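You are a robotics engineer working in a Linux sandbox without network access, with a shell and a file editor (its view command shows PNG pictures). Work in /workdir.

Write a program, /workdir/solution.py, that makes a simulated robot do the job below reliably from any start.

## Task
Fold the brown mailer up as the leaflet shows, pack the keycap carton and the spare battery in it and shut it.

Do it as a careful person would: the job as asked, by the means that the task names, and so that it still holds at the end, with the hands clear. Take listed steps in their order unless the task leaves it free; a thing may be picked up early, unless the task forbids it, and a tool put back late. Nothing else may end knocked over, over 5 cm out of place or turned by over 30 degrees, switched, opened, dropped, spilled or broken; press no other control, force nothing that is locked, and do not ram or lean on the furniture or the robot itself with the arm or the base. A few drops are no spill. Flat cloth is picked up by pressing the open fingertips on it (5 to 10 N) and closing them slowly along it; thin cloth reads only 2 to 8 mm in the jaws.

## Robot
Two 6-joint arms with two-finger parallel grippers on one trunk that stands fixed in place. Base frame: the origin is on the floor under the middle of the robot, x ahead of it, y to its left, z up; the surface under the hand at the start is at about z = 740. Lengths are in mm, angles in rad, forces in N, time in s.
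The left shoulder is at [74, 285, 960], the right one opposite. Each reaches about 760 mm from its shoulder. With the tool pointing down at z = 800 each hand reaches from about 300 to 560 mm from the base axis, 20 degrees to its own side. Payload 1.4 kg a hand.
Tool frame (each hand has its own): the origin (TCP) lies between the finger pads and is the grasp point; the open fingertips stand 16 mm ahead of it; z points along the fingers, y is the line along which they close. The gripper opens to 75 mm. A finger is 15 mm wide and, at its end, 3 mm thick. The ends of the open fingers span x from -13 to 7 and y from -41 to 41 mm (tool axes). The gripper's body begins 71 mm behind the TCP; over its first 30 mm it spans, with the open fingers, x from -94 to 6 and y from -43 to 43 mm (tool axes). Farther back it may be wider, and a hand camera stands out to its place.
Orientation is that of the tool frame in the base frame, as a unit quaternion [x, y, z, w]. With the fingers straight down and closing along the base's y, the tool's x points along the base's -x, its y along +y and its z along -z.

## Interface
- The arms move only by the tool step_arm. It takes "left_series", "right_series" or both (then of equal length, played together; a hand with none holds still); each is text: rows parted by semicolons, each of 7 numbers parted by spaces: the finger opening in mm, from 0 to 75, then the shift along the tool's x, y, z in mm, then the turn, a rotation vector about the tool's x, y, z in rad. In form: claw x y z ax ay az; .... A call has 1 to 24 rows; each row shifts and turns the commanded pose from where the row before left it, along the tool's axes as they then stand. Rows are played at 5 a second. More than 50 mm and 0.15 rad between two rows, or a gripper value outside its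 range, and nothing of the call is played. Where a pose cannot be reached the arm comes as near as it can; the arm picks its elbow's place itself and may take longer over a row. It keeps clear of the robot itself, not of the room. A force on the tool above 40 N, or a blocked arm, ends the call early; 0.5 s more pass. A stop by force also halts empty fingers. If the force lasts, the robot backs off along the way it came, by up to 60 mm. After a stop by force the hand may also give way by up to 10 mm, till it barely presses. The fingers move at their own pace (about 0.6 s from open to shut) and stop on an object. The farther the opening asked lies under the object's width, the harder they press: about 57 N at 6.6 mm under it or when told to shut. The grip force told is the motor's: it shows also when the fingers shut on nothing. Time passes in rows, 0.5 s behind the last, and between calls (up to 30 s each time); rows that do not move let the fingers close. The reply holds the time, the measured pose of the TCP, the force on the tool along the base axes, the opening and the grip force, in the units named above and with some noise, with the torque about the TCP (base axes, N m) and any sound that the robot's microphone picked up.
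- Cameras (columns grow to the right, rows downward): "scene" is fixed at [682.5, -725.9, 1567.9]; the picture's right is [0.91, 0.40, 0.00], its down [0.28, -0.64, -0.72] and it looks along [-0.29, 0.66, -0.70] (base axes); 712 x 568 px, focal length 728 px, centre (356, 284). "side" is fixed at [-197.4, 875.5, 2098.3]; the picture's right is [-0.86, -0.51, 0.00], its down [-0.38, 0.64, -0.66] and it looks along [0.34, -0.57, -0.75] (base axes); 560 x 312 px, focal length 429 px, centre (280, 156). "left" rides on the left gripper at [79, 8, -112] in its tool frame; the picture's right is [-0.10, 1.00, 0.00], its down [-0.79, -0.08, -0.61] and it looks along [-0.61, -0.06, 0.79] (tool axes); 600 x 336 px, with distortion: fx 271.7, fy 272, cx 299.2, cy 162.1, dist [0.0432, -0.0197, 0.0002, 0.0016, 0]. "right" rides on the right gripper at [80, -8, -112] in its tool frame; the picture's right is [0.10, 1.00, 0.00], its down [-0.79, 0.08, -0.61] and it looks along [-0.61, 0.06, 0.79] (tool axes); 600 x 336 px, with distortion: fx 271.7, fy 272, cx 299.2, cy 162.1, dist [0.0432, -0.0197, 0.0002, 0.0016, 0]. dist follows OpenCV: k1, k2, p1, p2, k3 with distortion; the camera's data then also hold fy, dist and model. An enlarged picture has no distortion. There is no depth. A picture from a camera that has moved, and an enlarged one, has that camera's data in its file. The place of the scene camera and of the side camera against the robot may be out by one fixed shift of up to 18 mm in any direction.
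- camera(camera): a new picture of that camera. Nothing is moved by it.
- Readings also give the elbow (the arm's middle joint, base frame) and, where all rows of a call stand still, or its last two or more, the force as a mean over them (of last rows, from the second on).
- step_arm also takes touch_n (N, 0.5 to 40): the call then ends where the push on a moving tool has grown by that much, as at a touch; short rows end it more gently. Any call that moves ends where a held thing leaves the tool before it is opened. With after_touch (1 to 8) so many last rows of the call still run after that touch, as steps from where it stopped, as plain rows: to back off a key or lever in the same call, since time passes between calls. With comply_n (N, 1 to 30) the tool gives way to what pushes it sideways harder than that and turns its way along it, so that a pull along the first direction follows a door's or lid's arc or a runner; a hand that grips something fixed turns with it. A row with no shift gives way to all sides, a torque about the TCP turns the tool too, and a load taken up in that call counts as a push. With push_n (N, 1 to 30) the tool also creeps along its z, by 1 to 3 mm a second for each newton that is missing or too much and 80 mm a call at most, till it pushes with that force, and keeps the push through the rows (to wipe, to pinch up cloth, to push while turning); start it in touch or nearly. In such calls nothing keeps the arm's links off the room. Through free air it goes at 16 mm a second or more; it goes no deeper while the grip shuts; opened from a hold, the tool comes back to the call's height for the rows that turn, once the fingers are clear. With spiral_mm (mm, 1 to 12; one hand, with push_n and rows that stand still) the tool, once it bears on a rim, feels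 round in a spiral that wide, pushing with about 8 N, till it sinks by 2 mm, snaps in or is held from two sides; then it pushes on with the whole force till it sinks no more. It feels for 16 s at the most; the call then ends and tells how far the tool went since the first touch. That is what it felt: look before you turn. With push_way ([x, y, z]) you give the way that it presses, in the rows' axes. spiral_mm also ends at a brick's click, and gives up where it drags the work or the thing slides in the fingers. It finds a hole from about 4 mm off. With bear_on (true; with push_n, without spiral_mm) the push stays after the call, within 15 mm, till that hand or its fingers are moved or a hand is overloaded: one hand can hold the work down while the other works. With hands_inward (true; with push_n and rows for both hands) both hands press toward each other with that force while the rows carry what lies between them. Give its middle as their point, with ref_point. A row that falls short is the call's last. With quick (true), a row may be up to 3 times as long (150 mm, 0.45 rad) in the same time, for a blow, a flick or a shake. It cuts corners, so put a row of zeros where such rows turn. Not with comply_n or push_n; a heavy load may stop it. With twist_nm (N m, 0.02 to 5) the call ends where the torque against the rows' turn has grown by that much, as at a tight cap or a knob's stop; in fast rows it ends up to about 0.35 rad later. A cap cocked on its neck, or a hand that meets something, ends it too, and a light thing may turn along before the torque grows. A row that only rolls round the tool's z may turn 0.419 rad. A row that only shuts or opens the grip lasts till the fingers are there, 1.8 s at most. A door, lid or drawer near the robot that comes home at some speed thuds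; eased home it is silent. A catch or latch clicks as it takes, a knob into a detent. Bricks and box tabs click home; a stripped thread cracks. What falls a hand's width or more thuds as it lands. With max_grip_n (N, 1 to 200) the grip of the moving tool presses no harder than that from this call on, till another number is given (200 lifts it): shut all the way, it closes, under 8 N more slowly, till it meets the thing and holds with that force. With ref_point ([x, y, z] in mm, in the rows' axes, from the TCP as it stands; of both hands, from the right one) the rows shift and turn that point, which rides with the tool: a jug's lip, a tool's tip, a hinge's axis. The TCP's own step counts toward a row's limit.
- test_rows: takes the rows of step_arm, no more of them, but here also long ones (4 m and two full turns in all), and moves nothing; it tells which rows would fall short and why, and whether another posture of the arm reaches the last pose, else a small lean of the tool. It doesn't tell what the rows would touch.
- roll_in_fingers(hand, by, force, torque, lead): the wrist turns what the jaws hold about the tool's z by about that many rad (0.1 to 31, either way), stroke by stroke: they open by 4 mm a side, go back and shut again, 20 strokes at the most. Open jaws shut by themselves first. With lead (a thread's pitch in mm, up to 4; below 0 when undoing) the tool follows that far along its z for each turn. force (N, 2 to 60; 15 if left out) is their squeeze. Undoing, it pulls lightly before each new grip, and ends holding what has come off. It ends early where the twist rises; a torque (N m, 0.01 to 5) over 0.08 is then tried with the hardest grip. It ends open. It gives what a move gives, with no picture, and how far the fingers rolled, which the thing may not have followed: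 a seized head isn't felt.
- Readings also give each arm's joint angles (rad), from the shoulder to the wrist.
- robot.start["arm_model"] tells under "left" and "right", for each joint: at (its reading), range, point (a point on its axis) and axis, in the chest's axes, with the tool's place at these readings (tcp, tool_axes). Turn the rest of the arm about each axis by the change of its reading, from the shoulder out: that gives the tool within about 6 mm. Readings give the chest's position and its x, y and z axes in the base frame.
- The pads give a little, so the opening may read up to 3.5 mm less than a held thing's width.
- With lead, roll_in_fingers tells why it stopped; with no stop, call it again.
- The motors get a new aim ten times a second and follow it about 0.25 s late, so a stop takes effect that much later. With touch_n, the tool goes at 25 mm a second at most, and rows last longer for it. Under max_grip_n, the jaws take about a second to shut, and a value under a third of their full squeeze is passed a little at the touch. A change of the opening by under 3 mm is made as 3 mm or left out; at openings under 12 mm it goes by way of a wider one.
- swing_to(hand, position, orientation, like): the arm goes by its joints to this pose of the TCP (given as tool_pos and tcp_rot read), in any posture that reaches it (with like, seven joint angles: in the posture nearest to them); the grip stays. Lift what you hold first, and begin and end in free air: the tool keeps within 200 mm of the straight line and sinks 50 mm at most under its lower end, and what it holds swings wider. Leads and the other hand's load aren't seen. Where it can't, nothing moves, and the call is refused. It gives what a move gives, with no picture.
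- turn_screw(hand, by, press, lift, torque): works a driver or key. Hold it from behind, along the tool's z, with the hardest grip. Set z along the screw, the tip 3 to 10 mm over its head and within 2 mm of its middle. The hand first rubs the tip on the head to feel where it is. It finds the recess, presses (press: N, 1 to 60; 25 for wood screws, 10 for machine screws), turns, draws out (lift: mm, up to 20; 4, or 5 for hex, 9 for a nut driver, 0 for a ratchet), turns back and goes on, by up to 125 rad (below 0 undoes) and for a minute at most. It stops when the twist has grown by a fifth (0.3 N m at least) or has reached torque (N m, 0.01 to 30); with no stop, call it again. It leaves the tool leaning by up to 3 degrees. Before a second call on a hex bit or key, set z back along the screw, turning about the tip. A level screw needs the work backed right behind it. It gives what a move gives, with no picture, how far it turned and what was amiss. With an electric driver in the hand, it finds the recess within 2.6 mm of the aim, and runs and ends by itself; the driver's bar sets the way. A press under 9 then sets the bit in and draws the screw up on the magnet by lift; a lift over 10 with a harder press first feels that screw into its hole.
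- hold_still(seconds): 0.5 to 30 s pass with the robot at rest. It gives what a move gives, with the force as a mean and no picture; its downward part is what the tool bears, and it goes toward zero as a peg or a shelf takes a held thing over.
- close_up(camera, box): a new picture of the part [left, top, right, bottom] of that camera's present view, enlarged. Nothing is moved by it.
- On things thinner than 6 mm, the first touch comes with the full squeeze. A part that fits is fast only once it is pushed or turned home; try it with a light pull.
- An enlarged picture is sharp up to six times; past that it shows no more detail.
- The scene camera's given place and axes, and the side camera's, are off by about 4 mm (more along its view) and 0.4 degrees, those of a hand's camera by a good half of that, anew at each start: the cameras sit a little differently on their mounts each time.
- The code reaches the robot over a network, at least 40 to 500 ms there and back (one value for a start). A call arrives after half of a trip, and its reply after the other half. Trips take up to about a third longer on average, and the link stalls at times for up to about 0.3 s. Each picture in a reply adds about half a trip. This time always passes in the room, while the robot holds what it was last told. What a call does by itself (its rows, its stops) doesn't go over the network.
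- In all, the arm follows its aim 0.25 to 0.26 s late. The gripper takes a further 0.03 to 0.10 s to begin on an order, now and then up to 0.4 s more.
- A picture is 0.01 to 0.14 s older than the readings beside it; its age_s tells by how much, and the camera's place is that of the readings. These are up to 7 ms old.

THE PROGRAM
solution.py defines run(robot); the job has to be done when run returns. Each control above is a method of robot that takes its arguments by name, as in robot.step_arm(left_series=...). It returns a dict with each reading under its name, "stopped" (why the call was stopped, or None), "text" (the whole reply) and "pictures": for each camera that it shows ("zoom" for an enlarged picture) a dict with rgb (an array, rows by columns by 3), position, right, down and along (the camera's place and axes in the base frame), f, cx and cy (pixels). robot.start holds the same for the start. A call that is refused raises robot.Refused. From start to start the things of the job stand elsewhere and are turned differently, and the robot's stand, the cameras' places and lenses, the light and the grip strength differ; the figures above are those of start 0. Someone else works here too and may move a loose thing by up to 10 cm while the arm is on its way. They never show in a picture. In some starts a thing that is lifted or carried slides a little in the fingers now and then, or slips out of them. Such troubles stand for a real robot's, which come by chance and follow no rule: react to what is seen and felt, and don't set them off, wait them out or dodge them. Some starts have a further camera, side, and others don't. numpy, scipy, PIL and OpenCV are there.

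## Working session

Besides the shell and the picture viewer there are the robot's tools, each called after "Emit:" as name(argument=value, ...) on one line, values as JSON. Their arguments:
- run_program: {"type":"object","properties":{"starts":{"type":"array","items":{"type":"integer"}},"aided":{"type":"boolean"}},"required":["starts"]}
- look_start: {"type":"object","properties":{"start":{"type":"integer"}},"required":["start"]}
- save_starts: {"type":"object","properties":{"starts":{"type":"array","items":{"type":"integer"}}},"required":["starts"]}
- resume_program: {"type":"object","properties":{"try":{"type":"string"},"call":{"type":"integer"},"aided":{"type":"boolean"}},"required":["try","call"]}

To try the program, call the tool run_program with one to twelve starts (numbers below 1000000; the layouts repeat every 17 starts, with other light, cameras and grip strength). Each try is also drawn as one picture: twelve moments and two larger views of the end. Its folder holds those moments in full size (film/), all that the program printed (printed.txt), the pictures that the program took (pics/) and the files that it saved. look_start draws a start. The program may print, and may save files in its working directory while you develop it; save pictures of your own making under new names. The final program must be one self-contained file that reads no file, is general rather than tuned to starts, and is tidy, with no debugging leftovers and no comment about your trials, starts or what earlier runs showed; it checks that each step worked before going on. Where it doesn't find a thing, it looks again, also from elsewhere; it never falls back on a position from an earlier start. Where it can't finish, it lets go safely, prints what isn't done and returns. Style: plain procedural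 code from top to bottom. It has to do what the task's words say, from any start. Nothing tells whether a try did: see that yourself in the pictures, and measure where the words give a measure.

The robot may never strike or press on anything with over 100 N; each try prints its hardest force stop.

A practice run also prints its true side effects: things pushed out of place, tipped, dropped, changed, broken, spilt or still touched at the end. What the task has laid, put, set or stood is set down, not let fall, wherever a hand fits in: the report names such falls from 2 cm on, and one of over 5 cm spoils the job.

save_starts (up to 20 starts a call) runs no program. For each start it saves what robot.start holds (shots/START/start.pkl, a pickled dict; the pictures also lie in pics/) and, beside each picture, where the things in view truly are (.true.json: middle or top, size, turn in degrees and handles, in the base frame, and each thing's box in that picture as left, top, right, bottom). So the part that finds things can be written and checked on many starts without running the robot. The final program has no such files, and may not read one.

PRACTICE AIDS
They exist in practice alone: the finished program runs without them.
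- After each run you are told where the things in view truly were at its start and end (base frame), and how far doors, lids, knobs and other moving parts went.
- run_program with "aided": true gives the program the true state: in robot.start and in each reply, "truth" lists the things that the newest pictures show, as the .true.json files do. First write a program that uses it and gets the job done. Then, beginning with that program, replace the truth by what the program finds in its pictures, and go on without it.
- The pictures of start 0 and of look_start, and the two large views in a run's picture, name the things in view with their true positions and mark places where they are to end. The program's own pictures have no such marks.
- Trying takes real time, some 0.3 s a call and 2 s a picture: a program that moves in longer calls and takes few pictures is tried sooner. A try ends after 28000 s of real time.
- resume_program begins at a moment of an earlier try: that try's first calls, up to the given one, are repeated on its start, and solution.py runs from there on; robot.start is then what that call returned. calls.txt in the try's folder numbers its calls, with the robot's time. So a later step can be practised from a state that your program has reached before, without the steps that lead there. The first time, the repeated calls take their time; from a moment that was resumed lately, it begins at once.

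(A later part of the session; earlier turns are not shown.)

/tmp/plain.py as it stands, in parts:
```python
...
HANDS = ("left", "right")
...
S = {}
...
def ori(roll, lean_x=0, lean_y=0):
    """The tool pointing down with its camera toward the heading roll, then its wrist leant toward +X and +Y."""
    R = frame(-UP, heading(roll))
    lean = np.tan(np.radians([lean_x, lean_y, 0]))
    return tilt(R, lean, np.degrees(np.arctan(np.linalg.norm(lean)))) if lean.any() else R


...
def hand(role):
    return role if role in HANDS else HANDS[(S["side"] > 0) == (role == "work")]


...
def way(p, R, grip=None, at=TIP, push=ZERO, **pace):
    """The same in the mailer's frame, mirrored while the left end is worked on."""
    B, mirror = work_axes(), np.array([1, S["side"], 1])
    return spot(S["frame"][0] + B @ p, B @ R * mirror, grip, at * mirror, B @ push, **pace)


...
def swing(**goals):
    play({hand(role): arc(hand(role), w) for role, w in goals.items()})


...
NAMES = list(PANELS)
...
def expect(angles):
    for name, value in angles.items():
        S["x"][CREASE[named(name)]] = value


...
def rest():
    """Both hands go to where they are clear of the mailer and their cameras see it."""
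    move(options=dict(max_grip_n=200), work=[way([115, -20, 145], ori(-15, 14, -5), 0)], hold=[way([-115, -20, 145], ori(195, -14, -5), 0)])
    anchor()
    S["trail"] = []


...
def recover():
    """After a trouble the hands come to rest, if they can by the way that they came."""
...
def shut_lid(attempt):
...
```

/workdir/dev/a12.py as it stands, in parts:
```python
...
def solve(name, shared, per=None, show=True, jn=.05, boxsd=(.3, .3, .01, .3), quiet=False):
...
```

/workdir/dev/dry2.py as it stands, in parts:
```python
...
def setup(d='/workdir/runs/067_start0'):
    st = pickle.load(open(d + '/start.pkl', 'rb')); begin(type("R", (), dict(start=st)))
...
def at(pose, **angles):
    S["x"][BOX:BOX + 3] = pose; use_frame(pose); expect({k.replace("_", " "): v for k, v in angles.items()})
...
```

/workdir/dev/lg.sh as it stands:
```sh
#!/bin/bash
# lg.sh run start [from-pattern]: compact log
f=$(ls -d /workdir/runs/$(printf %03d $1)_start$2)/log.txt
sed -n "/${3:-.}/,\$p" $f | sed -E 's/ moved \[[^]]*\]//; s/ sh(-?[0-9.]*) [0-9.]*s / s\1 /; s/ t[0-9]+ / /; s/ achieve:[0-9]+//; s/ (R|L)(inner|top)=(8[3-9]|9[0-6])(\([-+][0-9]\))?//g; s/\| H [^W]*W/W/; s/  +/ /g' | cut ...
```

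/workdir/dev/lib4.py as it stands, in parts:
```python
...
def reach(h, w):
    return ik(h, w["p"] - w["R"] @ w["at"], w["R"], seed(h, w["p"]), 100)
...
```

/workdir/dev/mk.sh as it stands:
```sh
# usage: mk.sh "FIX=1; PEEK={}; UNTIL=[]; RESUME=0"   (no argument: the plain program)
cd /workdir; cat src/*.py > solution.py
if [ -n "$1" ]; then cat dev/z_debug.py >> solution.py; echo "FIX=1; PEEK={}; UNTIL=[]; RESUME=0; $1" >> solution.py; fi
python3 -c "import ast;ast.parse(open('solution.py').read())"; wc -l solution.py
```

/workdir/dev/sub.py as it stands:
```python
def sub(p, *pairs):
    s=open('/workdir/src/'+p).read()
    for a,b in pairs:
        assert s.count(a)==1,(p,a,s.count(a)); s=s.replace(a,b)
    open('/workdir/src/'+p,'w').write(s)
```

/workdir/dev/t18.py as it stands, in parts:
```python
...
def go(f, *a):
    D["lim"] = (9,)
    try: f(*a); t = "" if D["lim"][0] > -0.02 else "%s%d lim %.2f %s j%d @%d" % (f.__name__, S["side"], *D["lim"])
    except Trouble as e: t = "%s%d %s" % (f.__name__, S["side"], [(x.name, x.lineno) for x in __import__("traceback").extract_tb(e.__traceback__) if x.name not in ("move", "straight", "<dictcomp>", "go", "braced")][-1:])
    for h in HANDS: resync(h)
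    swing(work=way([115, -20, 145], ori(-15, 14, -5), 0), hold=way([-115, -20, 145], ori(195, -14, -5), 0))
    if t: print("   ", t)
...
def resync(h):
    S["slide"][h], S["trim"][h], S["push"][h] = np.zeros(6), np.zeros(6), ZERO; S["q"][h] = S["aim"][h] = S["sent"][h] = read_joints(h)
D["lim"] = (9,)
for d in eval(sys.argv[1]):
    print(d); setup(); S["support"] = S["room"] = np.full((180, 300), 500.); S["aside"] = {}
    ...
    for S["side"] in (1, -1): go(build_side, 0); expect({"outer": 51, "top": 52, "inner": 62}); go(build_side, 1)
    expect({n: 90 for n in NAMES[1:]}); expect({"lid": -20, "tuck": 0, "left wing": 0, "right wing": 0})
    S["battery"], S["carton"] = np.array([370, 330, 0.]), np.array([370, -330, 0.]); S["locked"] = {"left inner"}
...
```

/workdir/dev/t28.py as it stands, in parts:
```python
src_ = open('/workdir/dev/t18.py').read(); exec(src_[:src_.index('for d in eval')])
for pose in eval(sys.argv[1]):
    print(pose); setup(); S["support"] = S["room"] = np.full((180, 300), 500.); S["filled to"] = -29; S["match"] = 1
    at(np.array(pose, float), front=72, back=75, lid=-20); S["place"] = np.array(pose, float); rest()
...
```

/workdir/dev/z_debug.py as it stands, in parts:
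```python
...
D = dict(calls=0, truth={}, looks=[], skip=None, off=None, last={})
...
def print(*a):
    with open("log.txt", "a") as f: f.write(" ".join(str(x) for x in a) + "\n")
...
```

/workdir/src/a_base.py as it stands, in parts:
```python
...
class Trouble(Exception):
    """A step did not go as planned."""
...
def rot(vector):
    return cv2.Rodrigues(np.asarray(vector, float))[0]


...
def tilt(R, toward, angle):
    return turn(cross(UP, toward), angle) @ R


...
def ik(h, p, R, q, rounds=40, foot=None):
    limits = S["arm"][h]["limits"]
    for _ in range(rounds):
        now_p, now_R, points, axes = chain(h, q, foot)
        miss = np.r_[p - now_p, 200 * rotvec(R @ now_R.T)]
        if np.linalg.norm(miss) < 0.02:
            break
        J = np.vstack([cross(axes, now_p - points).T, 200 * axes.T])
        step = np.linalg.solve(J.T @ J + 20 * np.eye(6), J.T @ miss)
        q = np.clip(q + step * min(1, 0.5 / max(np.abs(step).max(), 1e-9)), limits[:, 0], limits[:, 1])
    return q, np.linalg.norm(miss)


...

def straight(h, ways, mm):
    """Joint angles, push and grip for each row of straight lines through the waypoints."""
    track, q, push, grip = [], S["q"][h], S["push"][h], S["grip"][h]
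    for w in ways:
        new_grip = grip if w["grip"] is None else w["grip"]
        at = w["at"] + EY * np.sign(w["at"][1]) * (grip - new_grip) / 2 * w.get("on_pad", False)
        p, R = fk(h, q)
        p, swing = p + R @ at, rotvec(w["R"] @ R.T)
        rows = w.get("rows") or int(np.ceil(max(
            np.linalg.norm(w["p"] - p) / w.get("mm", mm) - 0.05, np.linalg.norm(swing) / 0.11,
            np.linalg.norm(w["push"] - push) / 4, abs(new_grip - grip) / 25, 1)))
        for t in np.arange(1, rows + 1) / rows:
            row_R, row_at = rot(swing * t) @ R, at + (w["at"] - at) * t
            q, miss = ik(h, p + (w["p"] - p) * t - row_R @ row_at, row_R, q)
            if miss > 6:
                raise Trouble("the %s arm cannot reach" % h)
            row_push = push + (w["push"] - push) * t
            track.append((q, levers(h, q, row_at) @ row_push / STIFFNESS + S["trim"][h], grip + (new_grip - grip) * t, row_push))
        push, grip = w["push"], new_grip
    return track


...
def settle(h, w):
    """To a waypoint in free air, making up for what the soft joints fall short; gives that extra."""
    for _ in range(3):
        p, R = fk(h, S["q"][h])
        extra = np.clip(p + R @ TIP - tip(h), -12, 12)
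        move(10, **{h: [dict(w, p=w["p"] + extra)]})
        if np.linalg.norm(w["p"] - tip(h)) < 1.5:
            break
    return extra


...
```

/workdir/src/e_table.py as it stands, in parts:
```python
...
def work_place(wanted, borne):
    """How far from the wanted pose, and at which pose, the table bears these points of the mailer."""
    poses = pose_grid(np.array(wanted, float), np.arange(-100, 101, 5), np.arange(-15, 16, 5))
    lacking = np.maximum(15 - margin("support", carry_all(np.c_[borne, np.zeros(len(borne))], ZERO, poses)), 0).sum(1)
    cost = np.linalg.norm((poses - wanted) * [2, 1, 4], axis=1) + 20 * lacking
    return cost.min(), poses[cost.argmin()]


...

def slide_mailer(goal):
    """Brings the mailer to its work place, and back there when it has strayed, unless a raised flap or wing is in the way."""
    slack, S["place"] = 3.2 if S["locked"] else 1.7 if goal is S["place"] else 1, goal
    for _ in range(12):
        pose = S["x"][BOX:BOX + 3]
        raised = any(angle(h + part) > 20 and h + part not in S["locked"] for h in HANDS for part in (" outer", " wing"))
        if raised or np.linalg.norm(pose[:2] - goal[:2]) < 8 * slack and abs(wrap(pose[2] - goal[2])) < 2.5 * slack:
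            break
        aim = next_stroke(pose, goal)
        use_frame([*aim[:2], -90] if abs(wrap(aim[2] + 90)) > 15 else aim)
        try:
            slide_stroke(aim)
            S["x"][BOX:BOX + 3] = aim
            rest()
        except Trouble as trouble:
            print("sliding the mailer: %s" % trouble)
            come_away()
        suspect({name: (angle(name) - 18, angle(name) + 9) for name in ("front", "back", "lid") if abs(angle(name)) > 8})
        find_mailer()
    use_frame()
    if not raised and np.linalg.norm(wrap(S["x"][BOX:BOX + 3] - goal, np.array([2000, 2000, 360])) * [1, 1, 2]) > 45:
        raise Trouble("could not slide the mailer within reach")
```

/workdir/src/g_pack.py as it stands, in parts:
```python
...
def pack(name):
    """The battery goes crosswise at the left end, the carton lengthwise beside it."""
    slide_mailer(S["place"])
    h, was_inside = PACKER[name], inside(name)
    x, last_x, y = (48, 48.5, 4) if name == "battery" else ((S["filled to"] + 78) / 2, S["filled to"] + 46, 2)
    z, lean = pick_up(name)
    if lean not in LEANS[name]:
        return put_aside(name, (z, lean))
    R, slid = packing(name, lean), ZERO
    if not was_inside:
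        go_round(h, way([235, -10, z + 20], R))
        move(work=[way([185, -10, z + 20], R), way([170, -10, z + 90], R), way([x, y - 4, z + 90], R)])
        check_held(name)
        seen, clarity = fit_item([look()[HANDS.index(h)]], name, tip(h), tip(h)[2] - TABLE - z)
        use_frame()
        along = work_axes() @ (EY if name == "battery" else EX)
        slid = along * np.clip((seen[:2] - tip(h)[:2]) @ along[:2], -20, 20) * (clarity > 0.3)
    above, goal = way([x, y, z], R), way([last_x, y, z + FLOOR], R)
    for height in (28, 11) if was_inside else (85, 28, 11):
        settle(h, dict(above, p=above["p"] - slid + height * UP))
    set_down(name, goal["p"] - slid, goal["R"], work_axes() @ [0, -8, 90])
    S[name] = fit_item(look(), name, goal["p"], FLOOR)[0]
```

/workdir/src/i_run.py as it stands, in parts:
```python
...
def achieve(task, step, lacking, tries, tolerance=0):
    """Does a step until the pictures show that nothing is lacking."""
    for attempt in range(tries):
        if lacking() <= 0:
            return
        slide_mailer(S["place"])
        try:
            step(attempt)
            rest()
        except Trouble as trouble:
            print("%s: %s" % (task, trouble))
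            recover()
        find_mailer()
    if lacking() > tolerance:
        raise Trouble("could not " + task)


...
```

View /workdir/pics/v.png

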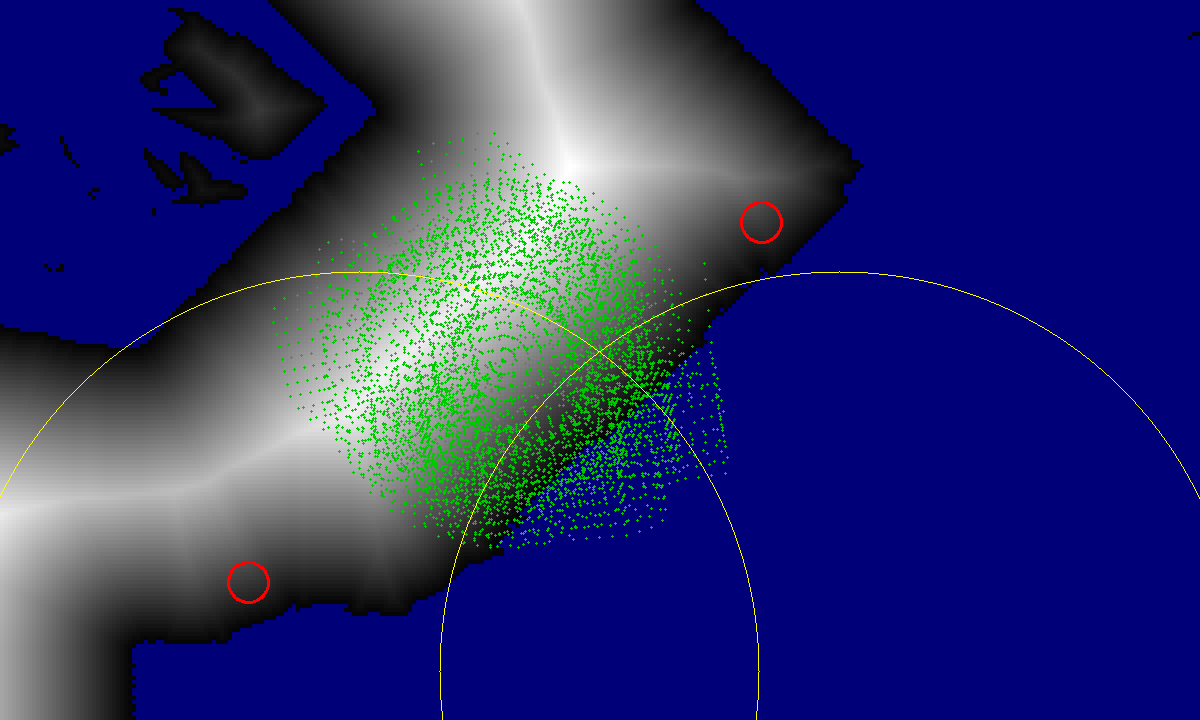

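```bash
cd /workdir && cat > dev/t29.py <<'E'
src_ = open('/workdir/dev/t18.py').read(); exec(src_[:src_.index('for d in eval')])
def ok(f, *a):
    D["lim"] = (9,)
    try: f(*a); r = "." if D["lim"][0] > -0.02 else "l"
    except Trouble as e: r = "X"
    for h in HANDS: resync(h)
    swing(work=way([115, -20, 145], ori(-15, 14, -5), 0), hold=way([-115, -20, 145], ori(195, -14, -5), 0))
    return r
print("ears R L | side R R2 L L2 | wing R L | shut")
for yaw in eval(sys.argv[1]):
  print("yaw", yaw)
  for x in eval(sys.argv[2]):
    row = []
    for y in eval(sys.argv[3]):
        pose = (x, y, yaw); t = ""
        setup(); S["support"] = S["room"] = np.full((180, 300), 500.); S["filled to"] = -29; S["match"] = 1
        at(np.array(pose, float), front=72, back=75, lid=-20); S["place"] = np.array(pose, float); rest()
        for S["side"] in (1, -1): t += ok(fold_ears, 0)
        expect({"front": 72, "back": 63}); t += "|"
        for S["side"] in (1, -1): t += ok(build_side, 0); expect({"outer": 51, "top": 52, "inner": 62}); t += ok(build_side, 1)
        expect({n: 90 for n in NAMES[1:]}); expect({"lid": -20, "tuck": 0, "left wing": 0, "right wing": 0}); t += "|"
        for S["side"] in (1, -1): t += ok(fold_wing, 0)
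        gl = glance; glance = lambda r, c=0: expect({"tuck": 116})
        t += "|" + ok(shut_lid, 0); glance = gl
        row.append("%3d:%s" % (y, t))
    print("  x", x, "  ".join(row))
E
(python3 -W ignore dev/t29.py '[-85,-90]' '[365,378,391,404]' '[0,20,40,60,80,100]' > /tmp/a.txt &  python3 -W ignore dev/t29.py '[-95,-100]' '[365,378,391,404]' '[0,20,40,60,80,100]' > /tmp/b.txt; wait; cat /tmp/a.txt /tmp/b.txt)
```

```text
ears R L | side R R2 L L2 | wing R L | shut
yaw -85
  x 365   0:..|....|..|.   20:..|....|..|.   40:..|....|..|.   60:..|....|..|.   80:..|....|..|.  100:..|....|..|.
  x 378   0:..|....|..|.   20:..|....|..|.   40:..|....|..|.   60:X.|....|..|.   80:X.|....|..|.  100:X.|....|..|.
  x 391   0:X.|....|..|.   20:X.|....|..|.   40:X.|....|..|.   60:X.|....|..|.   80:X.|....|..|.  100:X.|....|..|.
  x 404   0:X.|....|..|.   20:X.|....|..|.   40:X.|....|..|.   60:X.|....|..|.   80:X.|X...|..|.  100:X.|X...|..|.
yaw -90
  x 365   0:..|....|..|.   20:..|....|..|.   40:..|....|..|.   60:..|....|..|.   80:..|....|..|.  100:..|....|..|.
  x 378   0:..|....|..|.   20:..|....|..|.   40:..|....|..|.   60:..|....|..|.   80:..|....|..|.  100:..|....|..|.
  x 391   0:..|....|..|.   20:..|....|..|.   40:..|....|..|.   60:..|....|..|.   80:..|....|..|.  100:..|....|..|.
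  x 404   0:..|....|..|.   20:..|....|..|.   40:..|....|..|.   60:X.|....|..|.   80:XX|....|..|.  100:XX|....|..|.
ears R L | side R R2 L L2 | wing R L | shut
yaw -95
  x 365   0:..|....|..|.   20:..|....|..|.   40:..|....|..|.   60:..|....|..|.   80:..|....|..|.  100:X.|....|..|.
  x 378   0:..|....|..|.   20:..|....|..|.   40:..|....|..|.   60:..|....|..|.   80:..|....|..|.  100:.X|....|..|.
  x 391   0:.X|....|..|.   20:.X|....|..|.   40:.X|....|..|.   60:.X|....|..|.   80:.X|....|..|.  100:.X|....|.X|X
  x 404   0:.X|....|..|X   20:.X|....|..|X   40:.X|....|..|X   60:.X|....|..|X   80:.X|....|..|X  100:.X|....|.X|X
yaw -100
  x 365   0:.X|....|..|.   20:.X|....|..|.   40:.X|....|..|.   60:XX|....|..|.   80:XX|....|.X|X  100:XX|....|.X|X
  x 378   0:.X|....|..|X   20:.X|....|..|.   40:.X|....|..|.   60:XX|....|..|X   80:XX|....|.X|X  100:XX|....|.X|X
  x 391   0:.X|....|..|X   20:.X|....|..|X   40:.X|....|..|X   60:.X|....|.X|X   80:XX|....|.X|X  100:XX|....|.X|X
  x 404   0:.X|....|..|X   20:.X|....|..|X   40:.X|....|..|X   60:.X|....|.X|X   80:XX|....|.X|X  100:XX|....|.X|X
```

```bash
cd /workdir && python3 - <<'E'
exec(open('dev/sub.py').read())
sub('a_base.py',
('''def straight(h, ways, mm):''', '''def reach(h, p, R, at, q):
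    """Joint angles near q that bring the tool point at to p; at full stretch the wrist leans toward the shoulder a little."""
    for lean in range(0, 13, 2):
        leant = tilt(R, (S["arm"][h]["points"][0] - p) * [1, 1, 0], lean)
        found, miss = ik(h, p - leant @ at, leant, q)
        if miss < 6:
            return found
    raise Trouble("the %s arm cannot reach" % h)


def straight(h, ways, mm):'''),
('''            row_R, row_at = rot(swing * t) @ R, at + (w["at"] - at) * t
            q, miss = ik(h, p + (w["p"] - p) * t - row_R @ row_at, row_R, q)
            if miss > 6:
                raise Trouble("the %s arm cannot reach" % h)
            row_push = push + (w["push"] - push) * t
''', '''            row_at, row_push = at + (w["at"] - at) * t, push + (w["push"] - push) * t
            q = reach(h, p + (w["p"] - p) * t, rot(swing * t) @ R, row_at, q)
'''))
E
python3 - <<'E'
s=open('/workdir/dev/t29.py').read()
s=s.replace('''def ok(f, *a):
    D["lim"] = (9,)''','''def reach(h, p, R, at, q):
    for lean in range(0, 13, 2):
        leant = tilt(R, (S["arm"][h]["points"][0] - p) * [1, 1, 0], lean)
        found, miss = ik(h, p - leant @ at, leant, q)
        if miss < 6:
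            D["lean"] = max(D.get("lean", 0), lean); return found
    raise Trouble("x")
def ok(f, *a):
    D["lim"] = (9,); D["lean"] = 0''').replace('''r = "." if D["lim"][0] > -0.02 else "l"''','''r = ("." if not D["lean"] else "%x" % D["lean"]) if D["lim"][0] > -0.02 or D["lean"] else "l"''')
open('/workdir/dev/t29.py','w').write(s)
E
(python3 -W ignore dev/t29.py '[-85,-90]' '[365,378,391,404]' '[-20,0,40,70,100]' > /tmp/a.txt &  python3 -W ignore dev/t29.py '[-95,-80]' '[365,378,391,404]' '[-20,0,40,70,100]' > /tmp/b.txt; wait; cat /tmp/a.txt /tmp/b.txt)
```

```text
ears R L | side R R2 L L2 | wing R L | shut
yaw -85
  x 365 -20:..|....|..|.    0:..|....|..|.   40:..|....|..|.   70:..|....|..|.  100:..|....|..|.
  x 378 -20:..|....|..|.    0:..|....|..|.   40:..|....|..|.   70:X.|....|..|.  100:2.|....|..|.
  x 391 -20:2.|....|..|.    0:4.|....|..|.   40:2.|....|..|.   70:X.|....|..|.  100:6.|....|..|.
  x 404 -20:X.|....|..|.    0:6.|....|..|.   40:X.|....|..|.   70:X.|X...|..|.  100:X.|X...|..|.
yaw -90
  x 365 -20:..|....|..|.    0:..|....|..|.   40:..|....|..|.   70:..|....|..|.  100:..|....|..|.
  x 378 -20:..|....|..|.    0:..|....|..|.   40:..|....|..|.   70:..|....|..|.  100:..|....|..|.
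  x 391 -20:..|....|..|.    0:..|....|..|.   40:..|....|..|.   70:..|....|..|.  100:..|....|..|.
  x 404 -20:..|....|..|.    0:..|....|..|.   40:..|....|..|.   70:2.|....|..|.  100:22|....|..|.
ears R L | side R R2 L L2 | wing R L | shut
yaw -95
  x 365 -20:..|....|..|.    0:..|....|..|.   40:..|....|..|.   70:..|....|..|.  100:X.|....|..|.
  x 378 -20:..|....|..|.    0:..|....|..|.   40:..|....|..|.   70:..|....|..|.  100:.2|....|..|.
  x 391 -20:.4|....|..|X    0:.2|....|..|.   40:.2|....|..|.   70:.4|....|..|.  100:.4|....|.2|2
  x 404 -20:.6|....|..|X    0:.X|....|..|X   40:.6|....|..|2   70:.6|....|..|2  100:.8|....|.6|4
yaw -80
  x 365 -20:2.|....|..|.    0:2.|....|..|.   40:4.|....|..|.   70:X.|....|..|.  100:6.|....|..|.
  x 378 -20:6.|....|..|.    0:6.|....|..|.   40:6.|....|..|.   70:X.|....|..|.  100:X.|2...|..|.
  x 391 -20:8.|....|..|.    0:X.|....|..|.   40:X.|....|..|.   70:a.|2...|..|.  100:X.|X...|..|X
  x 404 -20:X.|....|..|.    0:X.|X...|..|.   40:X.|X...|..|2   70:X.|4...|..|4  100:X.|8...|..|X
```

```bash
cd /workdir && cat > dev/t30.py <<'E'
src_ = open('/workdir/dev/t18.py').read(); exec(src_[:src_.index('for d in eval')])
np.set_printoptions(precision=2)
def reach(h, p, R, at, q):
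    for lean in range(0, 13, 2):
        leant = tilt(R, (S["arm"][h]["points"][0] - p) * [1, 1, 0], lean)
        found, miss = ik(h, p - leant @ at, leant, q)
        if h == hand("work") and (miss > .5 or lean or sys._getframe(3).f_lineno in LINES): print(sys._getframe(3).f_lineno, lean, "%.1f" % miss, found)
        if miss < 6: return found
    raise Trouble("x")
pose = eval(sys.argv[1]); LINES = eval(sys.argv[2])
setup(); print(S["arm"]["right"]["limits"].T)
at(np.array(pose, float), front=72, back=75, lid=-20); rest(); S["side"] = 1
go(fold_ears, 0)
E
cat src/*.py > /tmp/plain.py; grep -n "behind(wall, \*stroke) for" /tmp/plain.py | cut -c1-20; python3 -W ignore dev/t30.py '(378,70,-85)' '[1195,1196]' | head -60
```

```text
1195:            mov
1196:            mov
[[-2.58 -1.54  0.18 -1.54  0.03 -2.06]
 [ 3.02  2.06  3.05  1.54  3.11  2.06]]
1195 0 0.0 [0.17 1.06 1.23 1.06 1.07 1.25]
1195 0 0.0 [0.18 1.3  0.81 1.3  1.07 1.25]
1195 0 0.0 [0.24 1.4  0.64 1.39 1.06 1.3 ]
1195 0 2.6 [0.29 1.62 0.19 1.54 1.04 1.35]
1196 0 226.8 [0.29 2.06 0.18 1.54 1.04 1.29]
1196 2 227.2 [0.29 2.06 0.18 1.54 1.03 1.28]
1196 4 227.6 [0.28 2.06 0.18 1.54 1.02 1.27]
1196 6 228.1 [0.28 2.06 0.18 1.54 1.01 1.25]
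1196 8 228.7 [0.28 2.06 0.18 1.54 1.   1.24]
1196 10 229.4 [0.27 2.06 0.18 1.54 0.98 1.23]
1196 12 230.1 [0.27 2.06 0.18 1.54 0.97 1.22]
    fold_ears1 [('reach', 9)]
```

```bash
cd /workdir && python3 - <<'E'
exec(open('dev/sub.py').read())
sub('a_base.py',
('''        step = np.linalg.solve(J.T @ J + 20 * np.eye(6), J.T @ miss)
        q = np.clip(q + step * min(1, 0.5 / max(np.abs(step).max(), 1e-9)), limits[:, 0], limits[:, 1])
''', '''        for _ in range(3):
            step = np.linalg.solve(J.T @ J + 20 * np.eye(6), J.T @ miss)
            at_limit = (q <= limits[:, 0]) & (step < 0) | (q >= limits[:, 1]) & (step > 0)
            if not at_limit.any():
                break
            J[:, at_limit] = 0
        q = np.clip(q + step * min(1, 0.5 / max(np.abs(step).max(), 1e-9)), limits[:, 0], limits[:, 1])
'''))
E
python3 -W ignore dev/t30.py '(393,70,-85)' '[1199,1200]' | head -40
(python3 -W ignore dev/t29.py '[-85,-90]' '[365,378,391,404]' '[-20,0,40,70,100]' > /tmp/a.txt &  python3 -W ignore dev/t29.py '[-95,-80]' '[365,378,391,404]' '[-20,0,40,70,100]' > /tmp/b.txt; wait; cat /tmp/a.txt /tmp/b.txt)
```

```text
[[-2.58 -1.54  0.18 -1.54  0.03 -2.06]
 [ 3.02  2.06  3.05  1.54  3.11  2.06]]
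1200 0 0.0 [0.16 1.12 1.1  1.13 1.08 1.25]
1200 0 0.0 [0.17 1.43 0.55 1.44 1.08 1.24]
1200 0 3.4 [0.23 1.54 0.34 1.54 1.06 1.3 ]
1200 0 10.9 [0.28 1.58 0.28 1.54 1.04 1.37]
1200 2 6.7 [0.28 1.59 0.25 1.54 1.04 1.35]
1200 4 5.3 [0.28 1.51 0.41 1.44 1.03 1.33]
1201 0 2.2 [0.28 1.55 0.34 1.54 1.04 1.34]
1201 0 6.2 [0.29 1.51 0.42 1.54 1.04 1.35]
1201 2 1.9 [0.28 1.52 0.4  1.54 1.03 1.33]
1200 0 0.0 [0.19 0.59 2.11 0.24 1.   1.39]
1200 0 0.0 [0.2  0.56 2.21 0.18 1.02 1.39]
1200 0 0.0 [0.22 0.52 2.32 0.13 1.04 1.4 ]
1200 0 0.0 [0.23 0.5  2.42 0.07 1.06 1.41]
1200 0 0.0 [ 0.33  0.51  2.44 -0.06  1.09  1.53]
1200 0 0.0 [ 0.43  0.54  2.44 -0.17  1.14  1.64]
    fold_ears1 lim -0.02 r j3 @1201
ears R L | side R R2 L L2 | wing R L | shut
yaw -85
  x 365 -20:..|....|..|.    0:..|....|..|.   40:..|....|..|.   70:..|....|..|.  100:..|....|..|.
  x 378 -20:..|....|..|.    0:..|....|..|.   40:..|....|..|.   70:..|....|..|.  100:l.|....|..|.
  x 391 -20:l.|....|..|.    0:l.|....|..|.   40:2.|....|..|.   70:2.|....|..|.  100:8.|....|..|.
  x 404 -20:4.|....|..|.    0:4.|....|..|.   40:6.|....|..|.   70:8.|X...|..|.  100:X.|X...|..|.
yaw -90
  x 365 -20:..|....|..|.    0:..|....|..|.   40:..|....|..|.   70:..|....|..|.  100:..|....|..|.
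  x 378 -20:..|....|..|.    0:..|....|..|.   40:..|....|..|.   70:..|....|..|.  100:..|....|..|.
  x 391 -20:..|....|..|.    0:..|....|..|.   40:..|....|..|.   70:..|....|..|.  100:..|....|..|.
  x 404 -20:..|....|..|.    0:..|....|..|.   40:..|....|..|.   70:..|....|..|.  100:2l|....|..|.
ears R L | side R R2 L L2 | wing R L | shut
yaw -95
  x 365 -20:..|....|..|.    0:..|....|..|.   40:..|....|..|.   70:..|....|..|.  100:..|....|..|.
  x 378 -20:..|....|..|.    0:..|....|..|.   40:..|....|..|.   70:..|....|..|.  100:..|....|..|.
  x 391 -20:.l|....|..|X    0:.l|....|..|.   40:.l|....|..|.   70:.2|....|..|.  100:.2|....|..|.
  x 404 -20:.4|....|..|X    0:.4|....|..|.   40:.4|....|..|.   70:.4|....|..|.  100:.6|....|..|2
yaw -80
  x 365 -20:l.|....|..|.    0:l.|....|..|.   40:2.|....|..|.   70:2.|....|..|.  100:6.|....|..|.
  x 378 -20:4.|....|..|.    0:4.|....|..|.   40:4.|....|..|.   70:8.|....|..|.  100:a.|2...|..|.
  x 391 -20:6.|....|..|.    0:6.|....|..|.   40:a.|....|..|.   70:c.|2...|..|.  100:X.|X...|..|X
  x 404 -20:a.|....|..|.    0:a.|X...|..|.   40:X.|X...|..|2   70:X.|4...|..|4  100:X.|8...|..|X
```

```bash
cd /workdir && for f in runs/09[1-6]_start*/log.txt; do awk -v f=$f '/box \[/{match($0,/box \[[^]]*\]/); b=substr($0,RSTART+4,RLENGTH-4)} /^== achieve fold the ears/{e=e" "b} /^== achieve lock/{l=l" "b} /^== achieve shut/{s=b} END{if(s!="")print substr(f,6,11), "ears", e, "lock", l, "shut", s}' $f; done | tr -s ' ' | tail -32
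cat > dev/t31.py <<'E'
src_ = open('/workdir/dev/t18.py').read(); exec(src_[:src_.index('for d in eval')])
gl = glance; glance = lambda r, c=0: expect({"tuck": 116})
for pose in eval(sys.argv[1]):
    setup(); at(np.array(pose, float)); expect({n: 90 for n in NAMES[1:]}); expect({"lid": -20, "tuck": 0}); rest(); print(pose)
    try: shut_lid(0)
    except Trouble as e: print([(x.name, x.lineno) for x in __import__("traceback").extract_tb(e.__traceback__)][1:-1], e)
E
python3 -W ignore dev/t31.py '[(391,-20,-95),(404,0,-95),(404,100,-80)]'; cat src/*.py > /tmp/plain.py
```

```text
094_start19 ears [378 0 -90] [378 0 -90] lock [378 0 -90] [381 0 -90] shut [381 -1 -90]
094_start20 ears [375 -1 -90] [381 2 -86] lock [382 2 -86] [383 2 -86] shut [386 2 -88]
094_start22 ears [378 0 270] [378 0 270] lock [378 0 270] [381 0 270] shut [382 0 269]
094_start23 ears [375 -3 -90] [375 -2 -90] lock [375 -2 -90] [377 -3 -90] shut [378 -2 -90]
094_start24 ears [378 0 -90] [378 0 -90] lock [378 0 -90] [382 1 -89] shut [388 1 -90]
094_start26 ears [375 -3 -90] [375 -3 -90] lock [375 -3 -90] [378 -3 -89] shut [378 -1 -91]
094_start28 ears [375 -4 -90] [376 -4 -90] lock [376 -4 -90] [377 -4 -90] shut [377 -3 -91]
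094_start29 ears [375 -3 -90] [376 -3 -90] lock [376 -3 -90] [379 -3 -89] shut [379 -1 -90]
094_start32 ears [377 -1 -90] [377 -1 -90] lock [378 -1 -90] [379 -1 -89] shut [380 -1 -91]
096_start12 ears [378 0 -90] [378 -1 -90] lock [378 -1 -90] [381 -1 -89] shut [385 -2 -90]
096_start29 ears [377 -1 -90] [377 -1 -90] lock [377 -1 -90] [380 -2 -89] shut [381 1 -91]
(391, -20, -95)
(404, 0, -95)
(404, 100, -80)
[('shut_lid', 1664), ('lower_lid', 1640), ('move', 320), ('straight', 252)] the right arm cannot reach
```

```bash
cd /workdir && python3 - <<'E'
exec(open('dev/sub.py').read())
sub('e_table.py',
('(poses - wanted) * [2, 1, 4]', '(poses - wanted) * [3, 1, 8]'),
('''def slide_mailer(goal):''', '''def slide_mailer(goal, slack=1):'''),
('''    slack, S["place"] = 3.2 if S["locked"] else 1.7 if goal is S["place"] else 1, goal
''', '''    slack, S["place"] = slack * (1.9 if S["locked"] else 1), goal
'''))
sub('g_pack.py', ('slide_mailer(S["place"])', 'slide_mailer(S["place"], 1.7)'))
sub('i_run.py',
('''    for attempt in range(tries):
        if lacking() <= 0:
            return
        slide_mailer(S["place"])
''', '''    slack = 1.7
    for attempt in range(tries):
        if lacking() <= 0:
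            return
        slide_mailer(S["place"], slack)
'''),
('''            print("%s: %s" % (task, trouble))
            recover()
''', '''            print("%s: %s" % (task, trouble))
            slack = 0.8 if "reach" in str(trouble) else slack
            recover()
'''))
E
cat dev/t25.py; python3 -W ignore dev/t25.py 'runs/09[46]_start*/ck_27.pkl' | cut -c1-220
```

```text
import pickle, sys, glob
exec("".join(open(f).read() for f in sorted(glob.glob('/workdir/src/*.py'))))
np.set_printoptions(precision=1, suppress=True, linewidth=200)
for f in sorted(glob.glob(sys.argv[1])):
    key, st, d = pickle.load(open(f, 'rb')); S.update(st)
    handle = look = lambda *a: 0
    make_room(); print(f.split('/')[-2], S["x"][BOX:BOX+3].round(), S["first side"], *S["places"], *[(n[0], S[n].round(), "TF"[not out_of_the_way(n)], spare_place(n)[:2]) for n in ITEMS])
094_start19 [ 415.  -10. -160.] 1 [338. -60. -95.] [378.   0. -90.] ('b', array([426., 186.,  63.]), 'F', array([370., 330.])) ('c', array([ 426., -383.,   26.]), 'T', array([ 370., -380.]))
094_start20 [ 414. -113. -165.] 1 [338. -60. -95.] [378.   0. -90.] ('b', array([281., 125., 151.]), 'F', array([370., 330.])) ('c', array([ 295., -404.,   76.]), 'T', array([ 340., -450.]))
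094_start22 [481.   6. 118.] 1 [338. -60. -95.] [378.   0. -90.] ('b', array([515., 231.,  72.]), 'F', array([370., 330.])) ('c', array([ 444., -424.,   82.]), 'T', array([ 370., -390.]))
094_start23 [ 439.  -74. -103.] 1 [338. -60. -95.] [378.   0. -90.] ('b', array([376., 226., 119.]), 'F', array([370., 330.])) ('c', array([ 519., -305.,   28.]), 'T', array([ 370., -390.]))
094_start24 [464.  39. -42.] 1 [338. -60. -95.] [378.   0. -90.] ('b', array([403., 403.,  17.]), 'T', array([370., 330.])) ('c', array([ 414., -298.,   61.]), 'F', array([ 370., -420.]))
094_start26 [358. -57. -69.] 1 [338. -60. -95.] [378.   0. -90.] ('b', array([591., 272., 119.]), 'T', array([370., 330.])) ('c', array([ 450., -465.,  132.]), 'T', array([ 370., -380.]))
094_start27 [515. 130.  13.] -1 [338.  60. -85.] [388.  80. -90.] ('b', array([172., 439.,  56.]), 'T', array([340., 450.])) ('c', array([554., -88., 154.]), 'F', array([ 610., -200.]))
094_start28 [ 316.  -69. -107.] 1 [338. -60. -95.] [378.   0. -90.] ('b', array([234., 224.,  59.]), 'T', array([370., 330.])) ('c', array([ 345., -381.,   53.]), 'T', array([ 370., -380.]))
094_start29 [ 504. -195.    7.] 1 [338. -60. -95.] [378.   0. -90.] ('b', array([503., 343.,  16.]), 'T', array([380., 330.])) ('c', array([ 547., -409.,   48.]), 'T', array([ 380., -420.]))
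094_start32 [ 264. -118.  -58.] 1 [338. -60. -95.] [378.   0. -90.] ('b', array([421., 201., 160.]), 'F', array([370., 330.])) ('c', array([ 323., -412.,   10.]), 'T', array([ 430., -390.]))
096_start10 [515. 129.  13.] -1 [338.  60. -85.] [388.  80. -90.] ('b', array([173., 439.,  54.]), 'T', array([340., 450.])) ('c', array([553., -88., 154.]), 'F', array([ 620., -200.]))
096_start12 [ 505. -194.    7.] 1 [338. -60. -95.] [378.   0. -90.] ('b', array([502., 343.,  18.]), 'T', array([380., 330.])) ('c', array([ 547., -410.,   47.]), 'T', array([ 380., -420.]))
096_start27 [515. 130.  13.] -1 [338.  60. -85.] [388.  80. -90.] ('b', array([172., 439.,  56.]), 'T', array([340., 450.])) ('c', array([553., -88., 154.]), 'F', array([ 620., -200.]))
096_start29 [ 504. -194.    7.] 1 [338. -60. -95.] [378.   0. -90.] ('b', array([503., 343.,  16.]), 'T', array([380., 330.])) ('c', array([ 547., -409.,   48.]), 'T', array([ 380., -420.]))
```

```bash
cd /workdir && bash dev/mk.sh 'FIX=0; RESUME=96' && ls runs/096_start10/ck* | tr '\n' ' '
```

```text
1930 solution.py
runs/096_start10/ck_0.pkl runs/096_start10/ck_124.pkl runs/096_start10/ck_143.pkl runs/096_start10/ck_160.pkl runs/096_start10/ck_178.pkl runs/096_start10/ck_27.pkl runs/096_start10/ck_53.pkl 
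```

Emit:
resume_program(try="096_start27", call=162, aided=true)

```text
start 27: the program ran to its end; ended at 861 s after 256 calls; force stops 0; side effects: none; picture: runs/097_start27/film.png
truly, at the start (base frame, mm): brown mailer middle [520.0, 129.0, 741.0], turned 13.0 degrees; keycap carton middle [558.0, -89.0, 748.0], turned 154.0 degrees; brown mailer inside top [519.0, 133.0, 743.0], turned 13.0 degrees; spare battery middle [177.0, 440.0, 749.0], turned 56.0 degrees; brown mailer left lid wing middle [384.0, 270.0, 741.0], turned to 0.0 degrees (shut 90.0, open 0.0); brown mailer left back ear middle [395.0, 185.0, 741.0], turned to 0.0 degrees (shut 90.0, open 0.0); brown mailer left inner wall middle [339.0, 87.0, 741.0], turned to 0.0 degrees (shut 90.0, open 0.0); brown mailer left wall top middle [371.0, 94.0, 741.0], turned to 0.0 degrees (shut 90.0, open 0.0); brown mailer left outer wall middle [404.0, 102.0, 741.0], turned to -0.0 degrees (shut 90.0, open 0.0); brown mailer lid middle [481.0, 292.0, 741.0], turned to -0.0 degrees (shut 90.0, open 0.0); brown mailer tuck flap middle [463.0, 369.0, 741.0], turned to -0.0 degrees (shut 90.0, open 0.0); brown mailer back wall middle [500.0, 212.0, 741.0], turned to -0.0 degrees (shut 90.0, open 0.0); brown mailer left front ear middle [433.0, 23.0, 741.0], turned to -0.0 degrees (shut 90.0, open 0.0); brown mailer right lid wing middle [578.0, 315.0, 741.0], turned to 0.0 degrees (shut 90.0, open 0.0); brown mailer right back ear middle [606.0, 235.0, 741.0], turned to 0.0 degrees (shut 90.0, open 0.0); brown mailer front wall middle [539.0, 47.0, 741.0], turned to 0.0 degrees (shut 90.0, open 0.0)
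truly, at the end (base frame, mm): brown mailer middle [374.0, 75.0, 741.0], turned -92.0 degrees; keycap carton middle [378.0, 55.0, 751.0], turned -94.0 degrees; brown mailer inside top [378.0, 75.0, 743.0], turned -92.0 degrees; spare battery middle [379.0, 127.0, 752.0], turned -1.0 degrees; brown mailer left wall top middle [378.0, 161.0, 803.0], turned to 86.9 degrees (shut 90.0, open 0.0); brown mailer right wall top middle [371.0, -10.0, 803.0], turned to 88.9 degrees (shut 90.0, open 0.0); brown mailer left lid wing middle [378.0, 152.0, 778.0], turned to 89.9 degrees (shut 90.0, open 0.0); brown mailer right lid wing middle [372.0, -1.0, 778.0], turned to 91.9 degrees (shut 90.0, open 0.0); brown mailer left outer wall middle [378.0, 164.0, 772.0], turned to 89.6 degrees (shut 90.0, open 0.0); brown mailer right outer wall middle [371.0, -13.0, 772.0], turned to 89.5 degrees (shut 90.0, open 0.0); brown mailer left front ear middle [347.0, 162.0, 771.0], turned to 89.5 degrees (shut 90.0, open 0.0); brown mailer left inner wall middle [377.0, 157.0, 773.0], turned to 92.5 degrees (shut 90.0, open 0.0); brown mailer right inner wall middle [371.0, -6.0, 773.0], turned to 90.5 degrees (shut 90.0, open 0.0); brown mailer right back ear middle [401.0, -11.0, 770.0], turned to 89.5 degrees (shut 90.0, open 0.0); brown mailer right front ear middle [341.0, -8.0, 771.0], turned to 89.5 degrees (shut 90.0, open 0.0); brown mailer left back ear middle [407.0, 159.0, 770.0], turned to 89.5 degrees (shut 90.0, open 0.0)
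truly, parts that move: brown mailer left lid wing turns from 90 (shut) to 0 (open) degrees: 0 at the start, -0.1 to 156.7 on the way, 89.9 at the end; brown mailer left back ear turns from 90 (shut) to 0 (open) degrees: 0 at the start, -25 to 156.7 on the way, 89.5 at the end; brown mailer left inner wall turns from 90 (shut) to 0 (open) degrees: 0 at the start, 0 to 112.3 on the way, 92.5 at the end; brown mailer left wall top turns from 90 (shut) to 0 (open) degrees: 0 at the start, -0.1 to 99 on the way, 86.9 at the end; brown mailer left outer wall turns from 90 (shut) to 0 (open) degrees: -0 at the start, -1 to 90.4 on the way, 89.6 at the end; brown mailer lid turns from 90 (shut) to 0 (open) degrees: -0 at the start, -41.1 to 91.3 on the way, 91.3 at the end; brown mailer tuck flap turns from 90 (shut) to 0 (open) degrees: -0 at the start, -1.2 to 130.5 on the way, 88.3 at the end; brown mailer back wall turns from 90 (shut) to 0 (open) degrees: -0 at the start, -0.7 to 145.5 on the way, 91.2 at the end
```

```bash
cd /workdir; W=170 dev/lg.sh 97 27
```

```text
resumed slide_mailer 6 162 miss 2.6
== slide_mailer 6 #162 t324
 look0 #171 slide_mailer:1013 s0.68 box [386 77 -88] err [ 1.9 -0.6 -0.6] Lbe=-11(-2) Rbe=-11 Lfe=-13 Rfe=-13(-2) 
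== achieve fold the ears R #171 t338
 look1 #187 s0.67 box [385 79 -88] err [ 1.4 1.2 -0.5] Rbe=92 Rfe=94 
== achieve fold the ears L #187 t384
 look2 #203 s0.68 box [385 78 -88] err [ 1.4 0.5 -0.4] Lbe=91 Lfe=96 
== achieve lock the side wall R #203 t432
 look3 #217 lift_side_flap:1238 s0.62 box [385 78 -88] err [ 0.6 -0.7 -0.5] back=83 front=88(-2) Router=49 Rtop=10 Rinner=9 W 155 -10 105 (-1.1 1.3 -0.9) g63 lag -7 -2 1
 #226 heard: click, click
 look4 #233 s0.68 box [386 78 -88] err [ 0.9 -0.8 -0. ] lid=-18(-2) Rbe=90 Router=90 Rfe=90 
== achieve lock the side wall L #233 t509
 look5 #243 lift_side_flap:1238 s0.70 box [386 78 -87] err [1.2 0.4 0.2] back=88(+2) Louter=45 Ltop=13 Linner=10 W 158 -10 105 (-1.9 1.9 -2.5) g62 lag -3 -2 1
 #252 heard: click, click
 look6 #259 s0.75 box [386 78 -88] err [ 0.7 0.3 -0.3] Louter=90 Lfe=90 
== handle battery pack #259 t569
 item7 #262 locate:1401 battery [174.4 441. 57. ] clar 0.60 err [2.7 0.3 0.6] z 9 tilt 0 
 item8 #274 locate:1401 battery [368. 388.7 0. ] clar 0.81 err [ 2.3 -2. -0.4] z 9 tilt 0 
 look9 #279 handle:1473 s0.75 box [387 78 -88] err [ 0.9 0.1 -0.3] 
 item10 #282 locate:1401 battery [368. 389.4 0. ] clar 0.80 err [ 2.3 -1.3 -0.4] z 9 tilt 0 
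 look11 #293 pack:1520 s0.70 box [386 78 -88] err [ 0.5 0.3 -0.3] 
 item12 #293 pack:1520 battery [387.9 122.9 2. ] clar 0.70 err [ 5.3 -0.8 -2.4] z 102 tilt 10 
 look13 #305 pack:1528 s0.67 box [386 79 -89] err [ 0.8 -0.6 -0.5] 
 item14 #305 pack:1528 battery [385. 128.6 2. ] clar 0.79 err [ 0.4 -0.1 -1.4] z 12 tilt 0 
 look15 #310 handle:1473 s0.73 box [386 79 -89] err [ 1.1 -0.5 -0.4] 
== handle carton pack #310 t653
 item16 #313 locate:1401 carton [ 619.3 -200.6 0. ] clar 0.90 err [-0.4 2.7 -0.4] z 8 tilt 0 
 look17 #325 pack:1520 s0.72 box [386 79 -89] err [ 1.1 -0.8 -0.3] 
 item18 #325 pack:1520 carton [384.1 58.5 93. ] clar 0.39 err [0.5 1.8 1.6] z 103 tilt 1 
 look19 #334 pack:1528 s0.71 box [387 79 -88] err [ 0.5 -0.2 -0.2] 
 item20 #334 pack:1528 carton [388.8 59.4 90. ] clar 0.52 err [-0.9 -0.3 -0.4] z 11 tilt 0 
 look21 #339 handle:1473 s0.75 box [388 79 -88] err [ 1. -0.1 -0.3] 
== achieve fold the lid's wing R #339 t697
 look22 #351 s0.73 box [388 78 -88] err [ 1.2 -0.2 -0.2] Rwing=92 
== achieve fold the lid's wing L #351 t727
 look23 #363 s0.69 box [388 79 -88] err [ 1.3 -0. -0.1] Lwing=90 
== achieve shut the lid L #363 t757
 look24 #376 lower_lid:1644 s0.80 box [386 76 -86] err [ 2.1 -1.3 -0.2] tuck=123(-2) lid=-28(-3) W 25 64 154 (-0.7 0.4 -3.9) g48 lag 1 -2 -4
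 look25 #378 lower_lid:1644 s0.83 box [385 76 -85] err [ 0.6 -1.4 0.2] tuck=116 lid=-18(-3) W 23 51 159 (-0.2 0.1 -3.3) g42 lag -1 3 1
 look26 #380 lower_lid:1644 s0.83 box [385 76 -85] err [ 0.2 -1.4 0.2] tuck=117 lid=-11(-2) back=90 W 24 37 158 (-0.9 0.3 -3.6) g39 lag -0 5 2
 look27 #382 lower_lid:1644 s0.82 box [385 76 -86] err [ 1.2 -1.4 0. ] tuck=117 lid=-2 W 24 17 153 (-0.4 -0.0 -3.3) g38 lag -0 1 2
 look28 #384 lower_lid:1644 s0.82 box [385 76 -86] err [ 1. -1.4 -0. ] tuck=116 lid=6 W 23 6 148 (-0.9 -0.1 -4.4) g38 lag -1 4 5
 look29 #386 lower_lid:1644 s0.77 box [385 76 -86] err [ 0.8 -1.3 -0. ] tuck=117(+3) lid=17 W 24 -10 137 (-1.1 0.1 -4.4) g41 lag -0 0 2
 look30 #388 lower_lid:1644 s0.71 box [384 76 -86] err [ 0.7 -1.4 -0.1] tuck=119 lid=22 W 24 -17 130 (-2.2 0.4 -5.4) g41 lag -0 3 4
 look31 #390 lower_lid:1644 s0.71 box [384 76 -86] err [ 0.6 -1.3 -0.2] tuck=121 lid=29 W 24 -23 120 (-1.8 0.2 -5.1) g41 lag -0 3 3
 look32 #392 lower_lid:1644 s0.72 box [384 76 -86] err [ 0.5 -1.4 -0.1] tuck=122 lid=36 W 23 -29 112 (-2.0 0.5 -6.3) g41 lag -1 3 3
 look33 #394 lower_lid:1644 s0.77 box [384 76 -86] err [ 0.5 -1.5 -0.1] tuck=123 lid=41 W 22 -33 104 (-1.5 0.6 -6.3) g41 lag -2 3 3
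 #395 stopped in row 1 (right hand): the held thing left the tool; the commanded pose is now the measured one
 look34 #397 lower_lid:1644 s0.78 box [384 77 -86] err [ 1.2 -1.9 -0.1] tuck=126 lid=45 W 22 -36 95 (0.0 -0.3 -3.6) g41 lag -2 3 2
 #398 stopped in row 1 (right hand): the held thing left the tool; the commanded pose is now the measured one
 #401 stopped in row 1 (right hand): the held thing left the tool; the commanded pose is now the measured one
 anchored [-0. -0. -1.] [-2. -3. -1.] -> [-0. -0. -1.] [-0. -2. -1.]
 look35 #415 s0.74 box [370 76 -92] err [ 1.2 0.6 -0.3] 
The mailer is folded, packed and shut.
 peek36 #418 end box [ 0 -15] -6 Lbe=90 W 117 -21 144 (-0.5 0.2 -0.2) g0 lag 2 -1 -1
done calls 418 real 489
```

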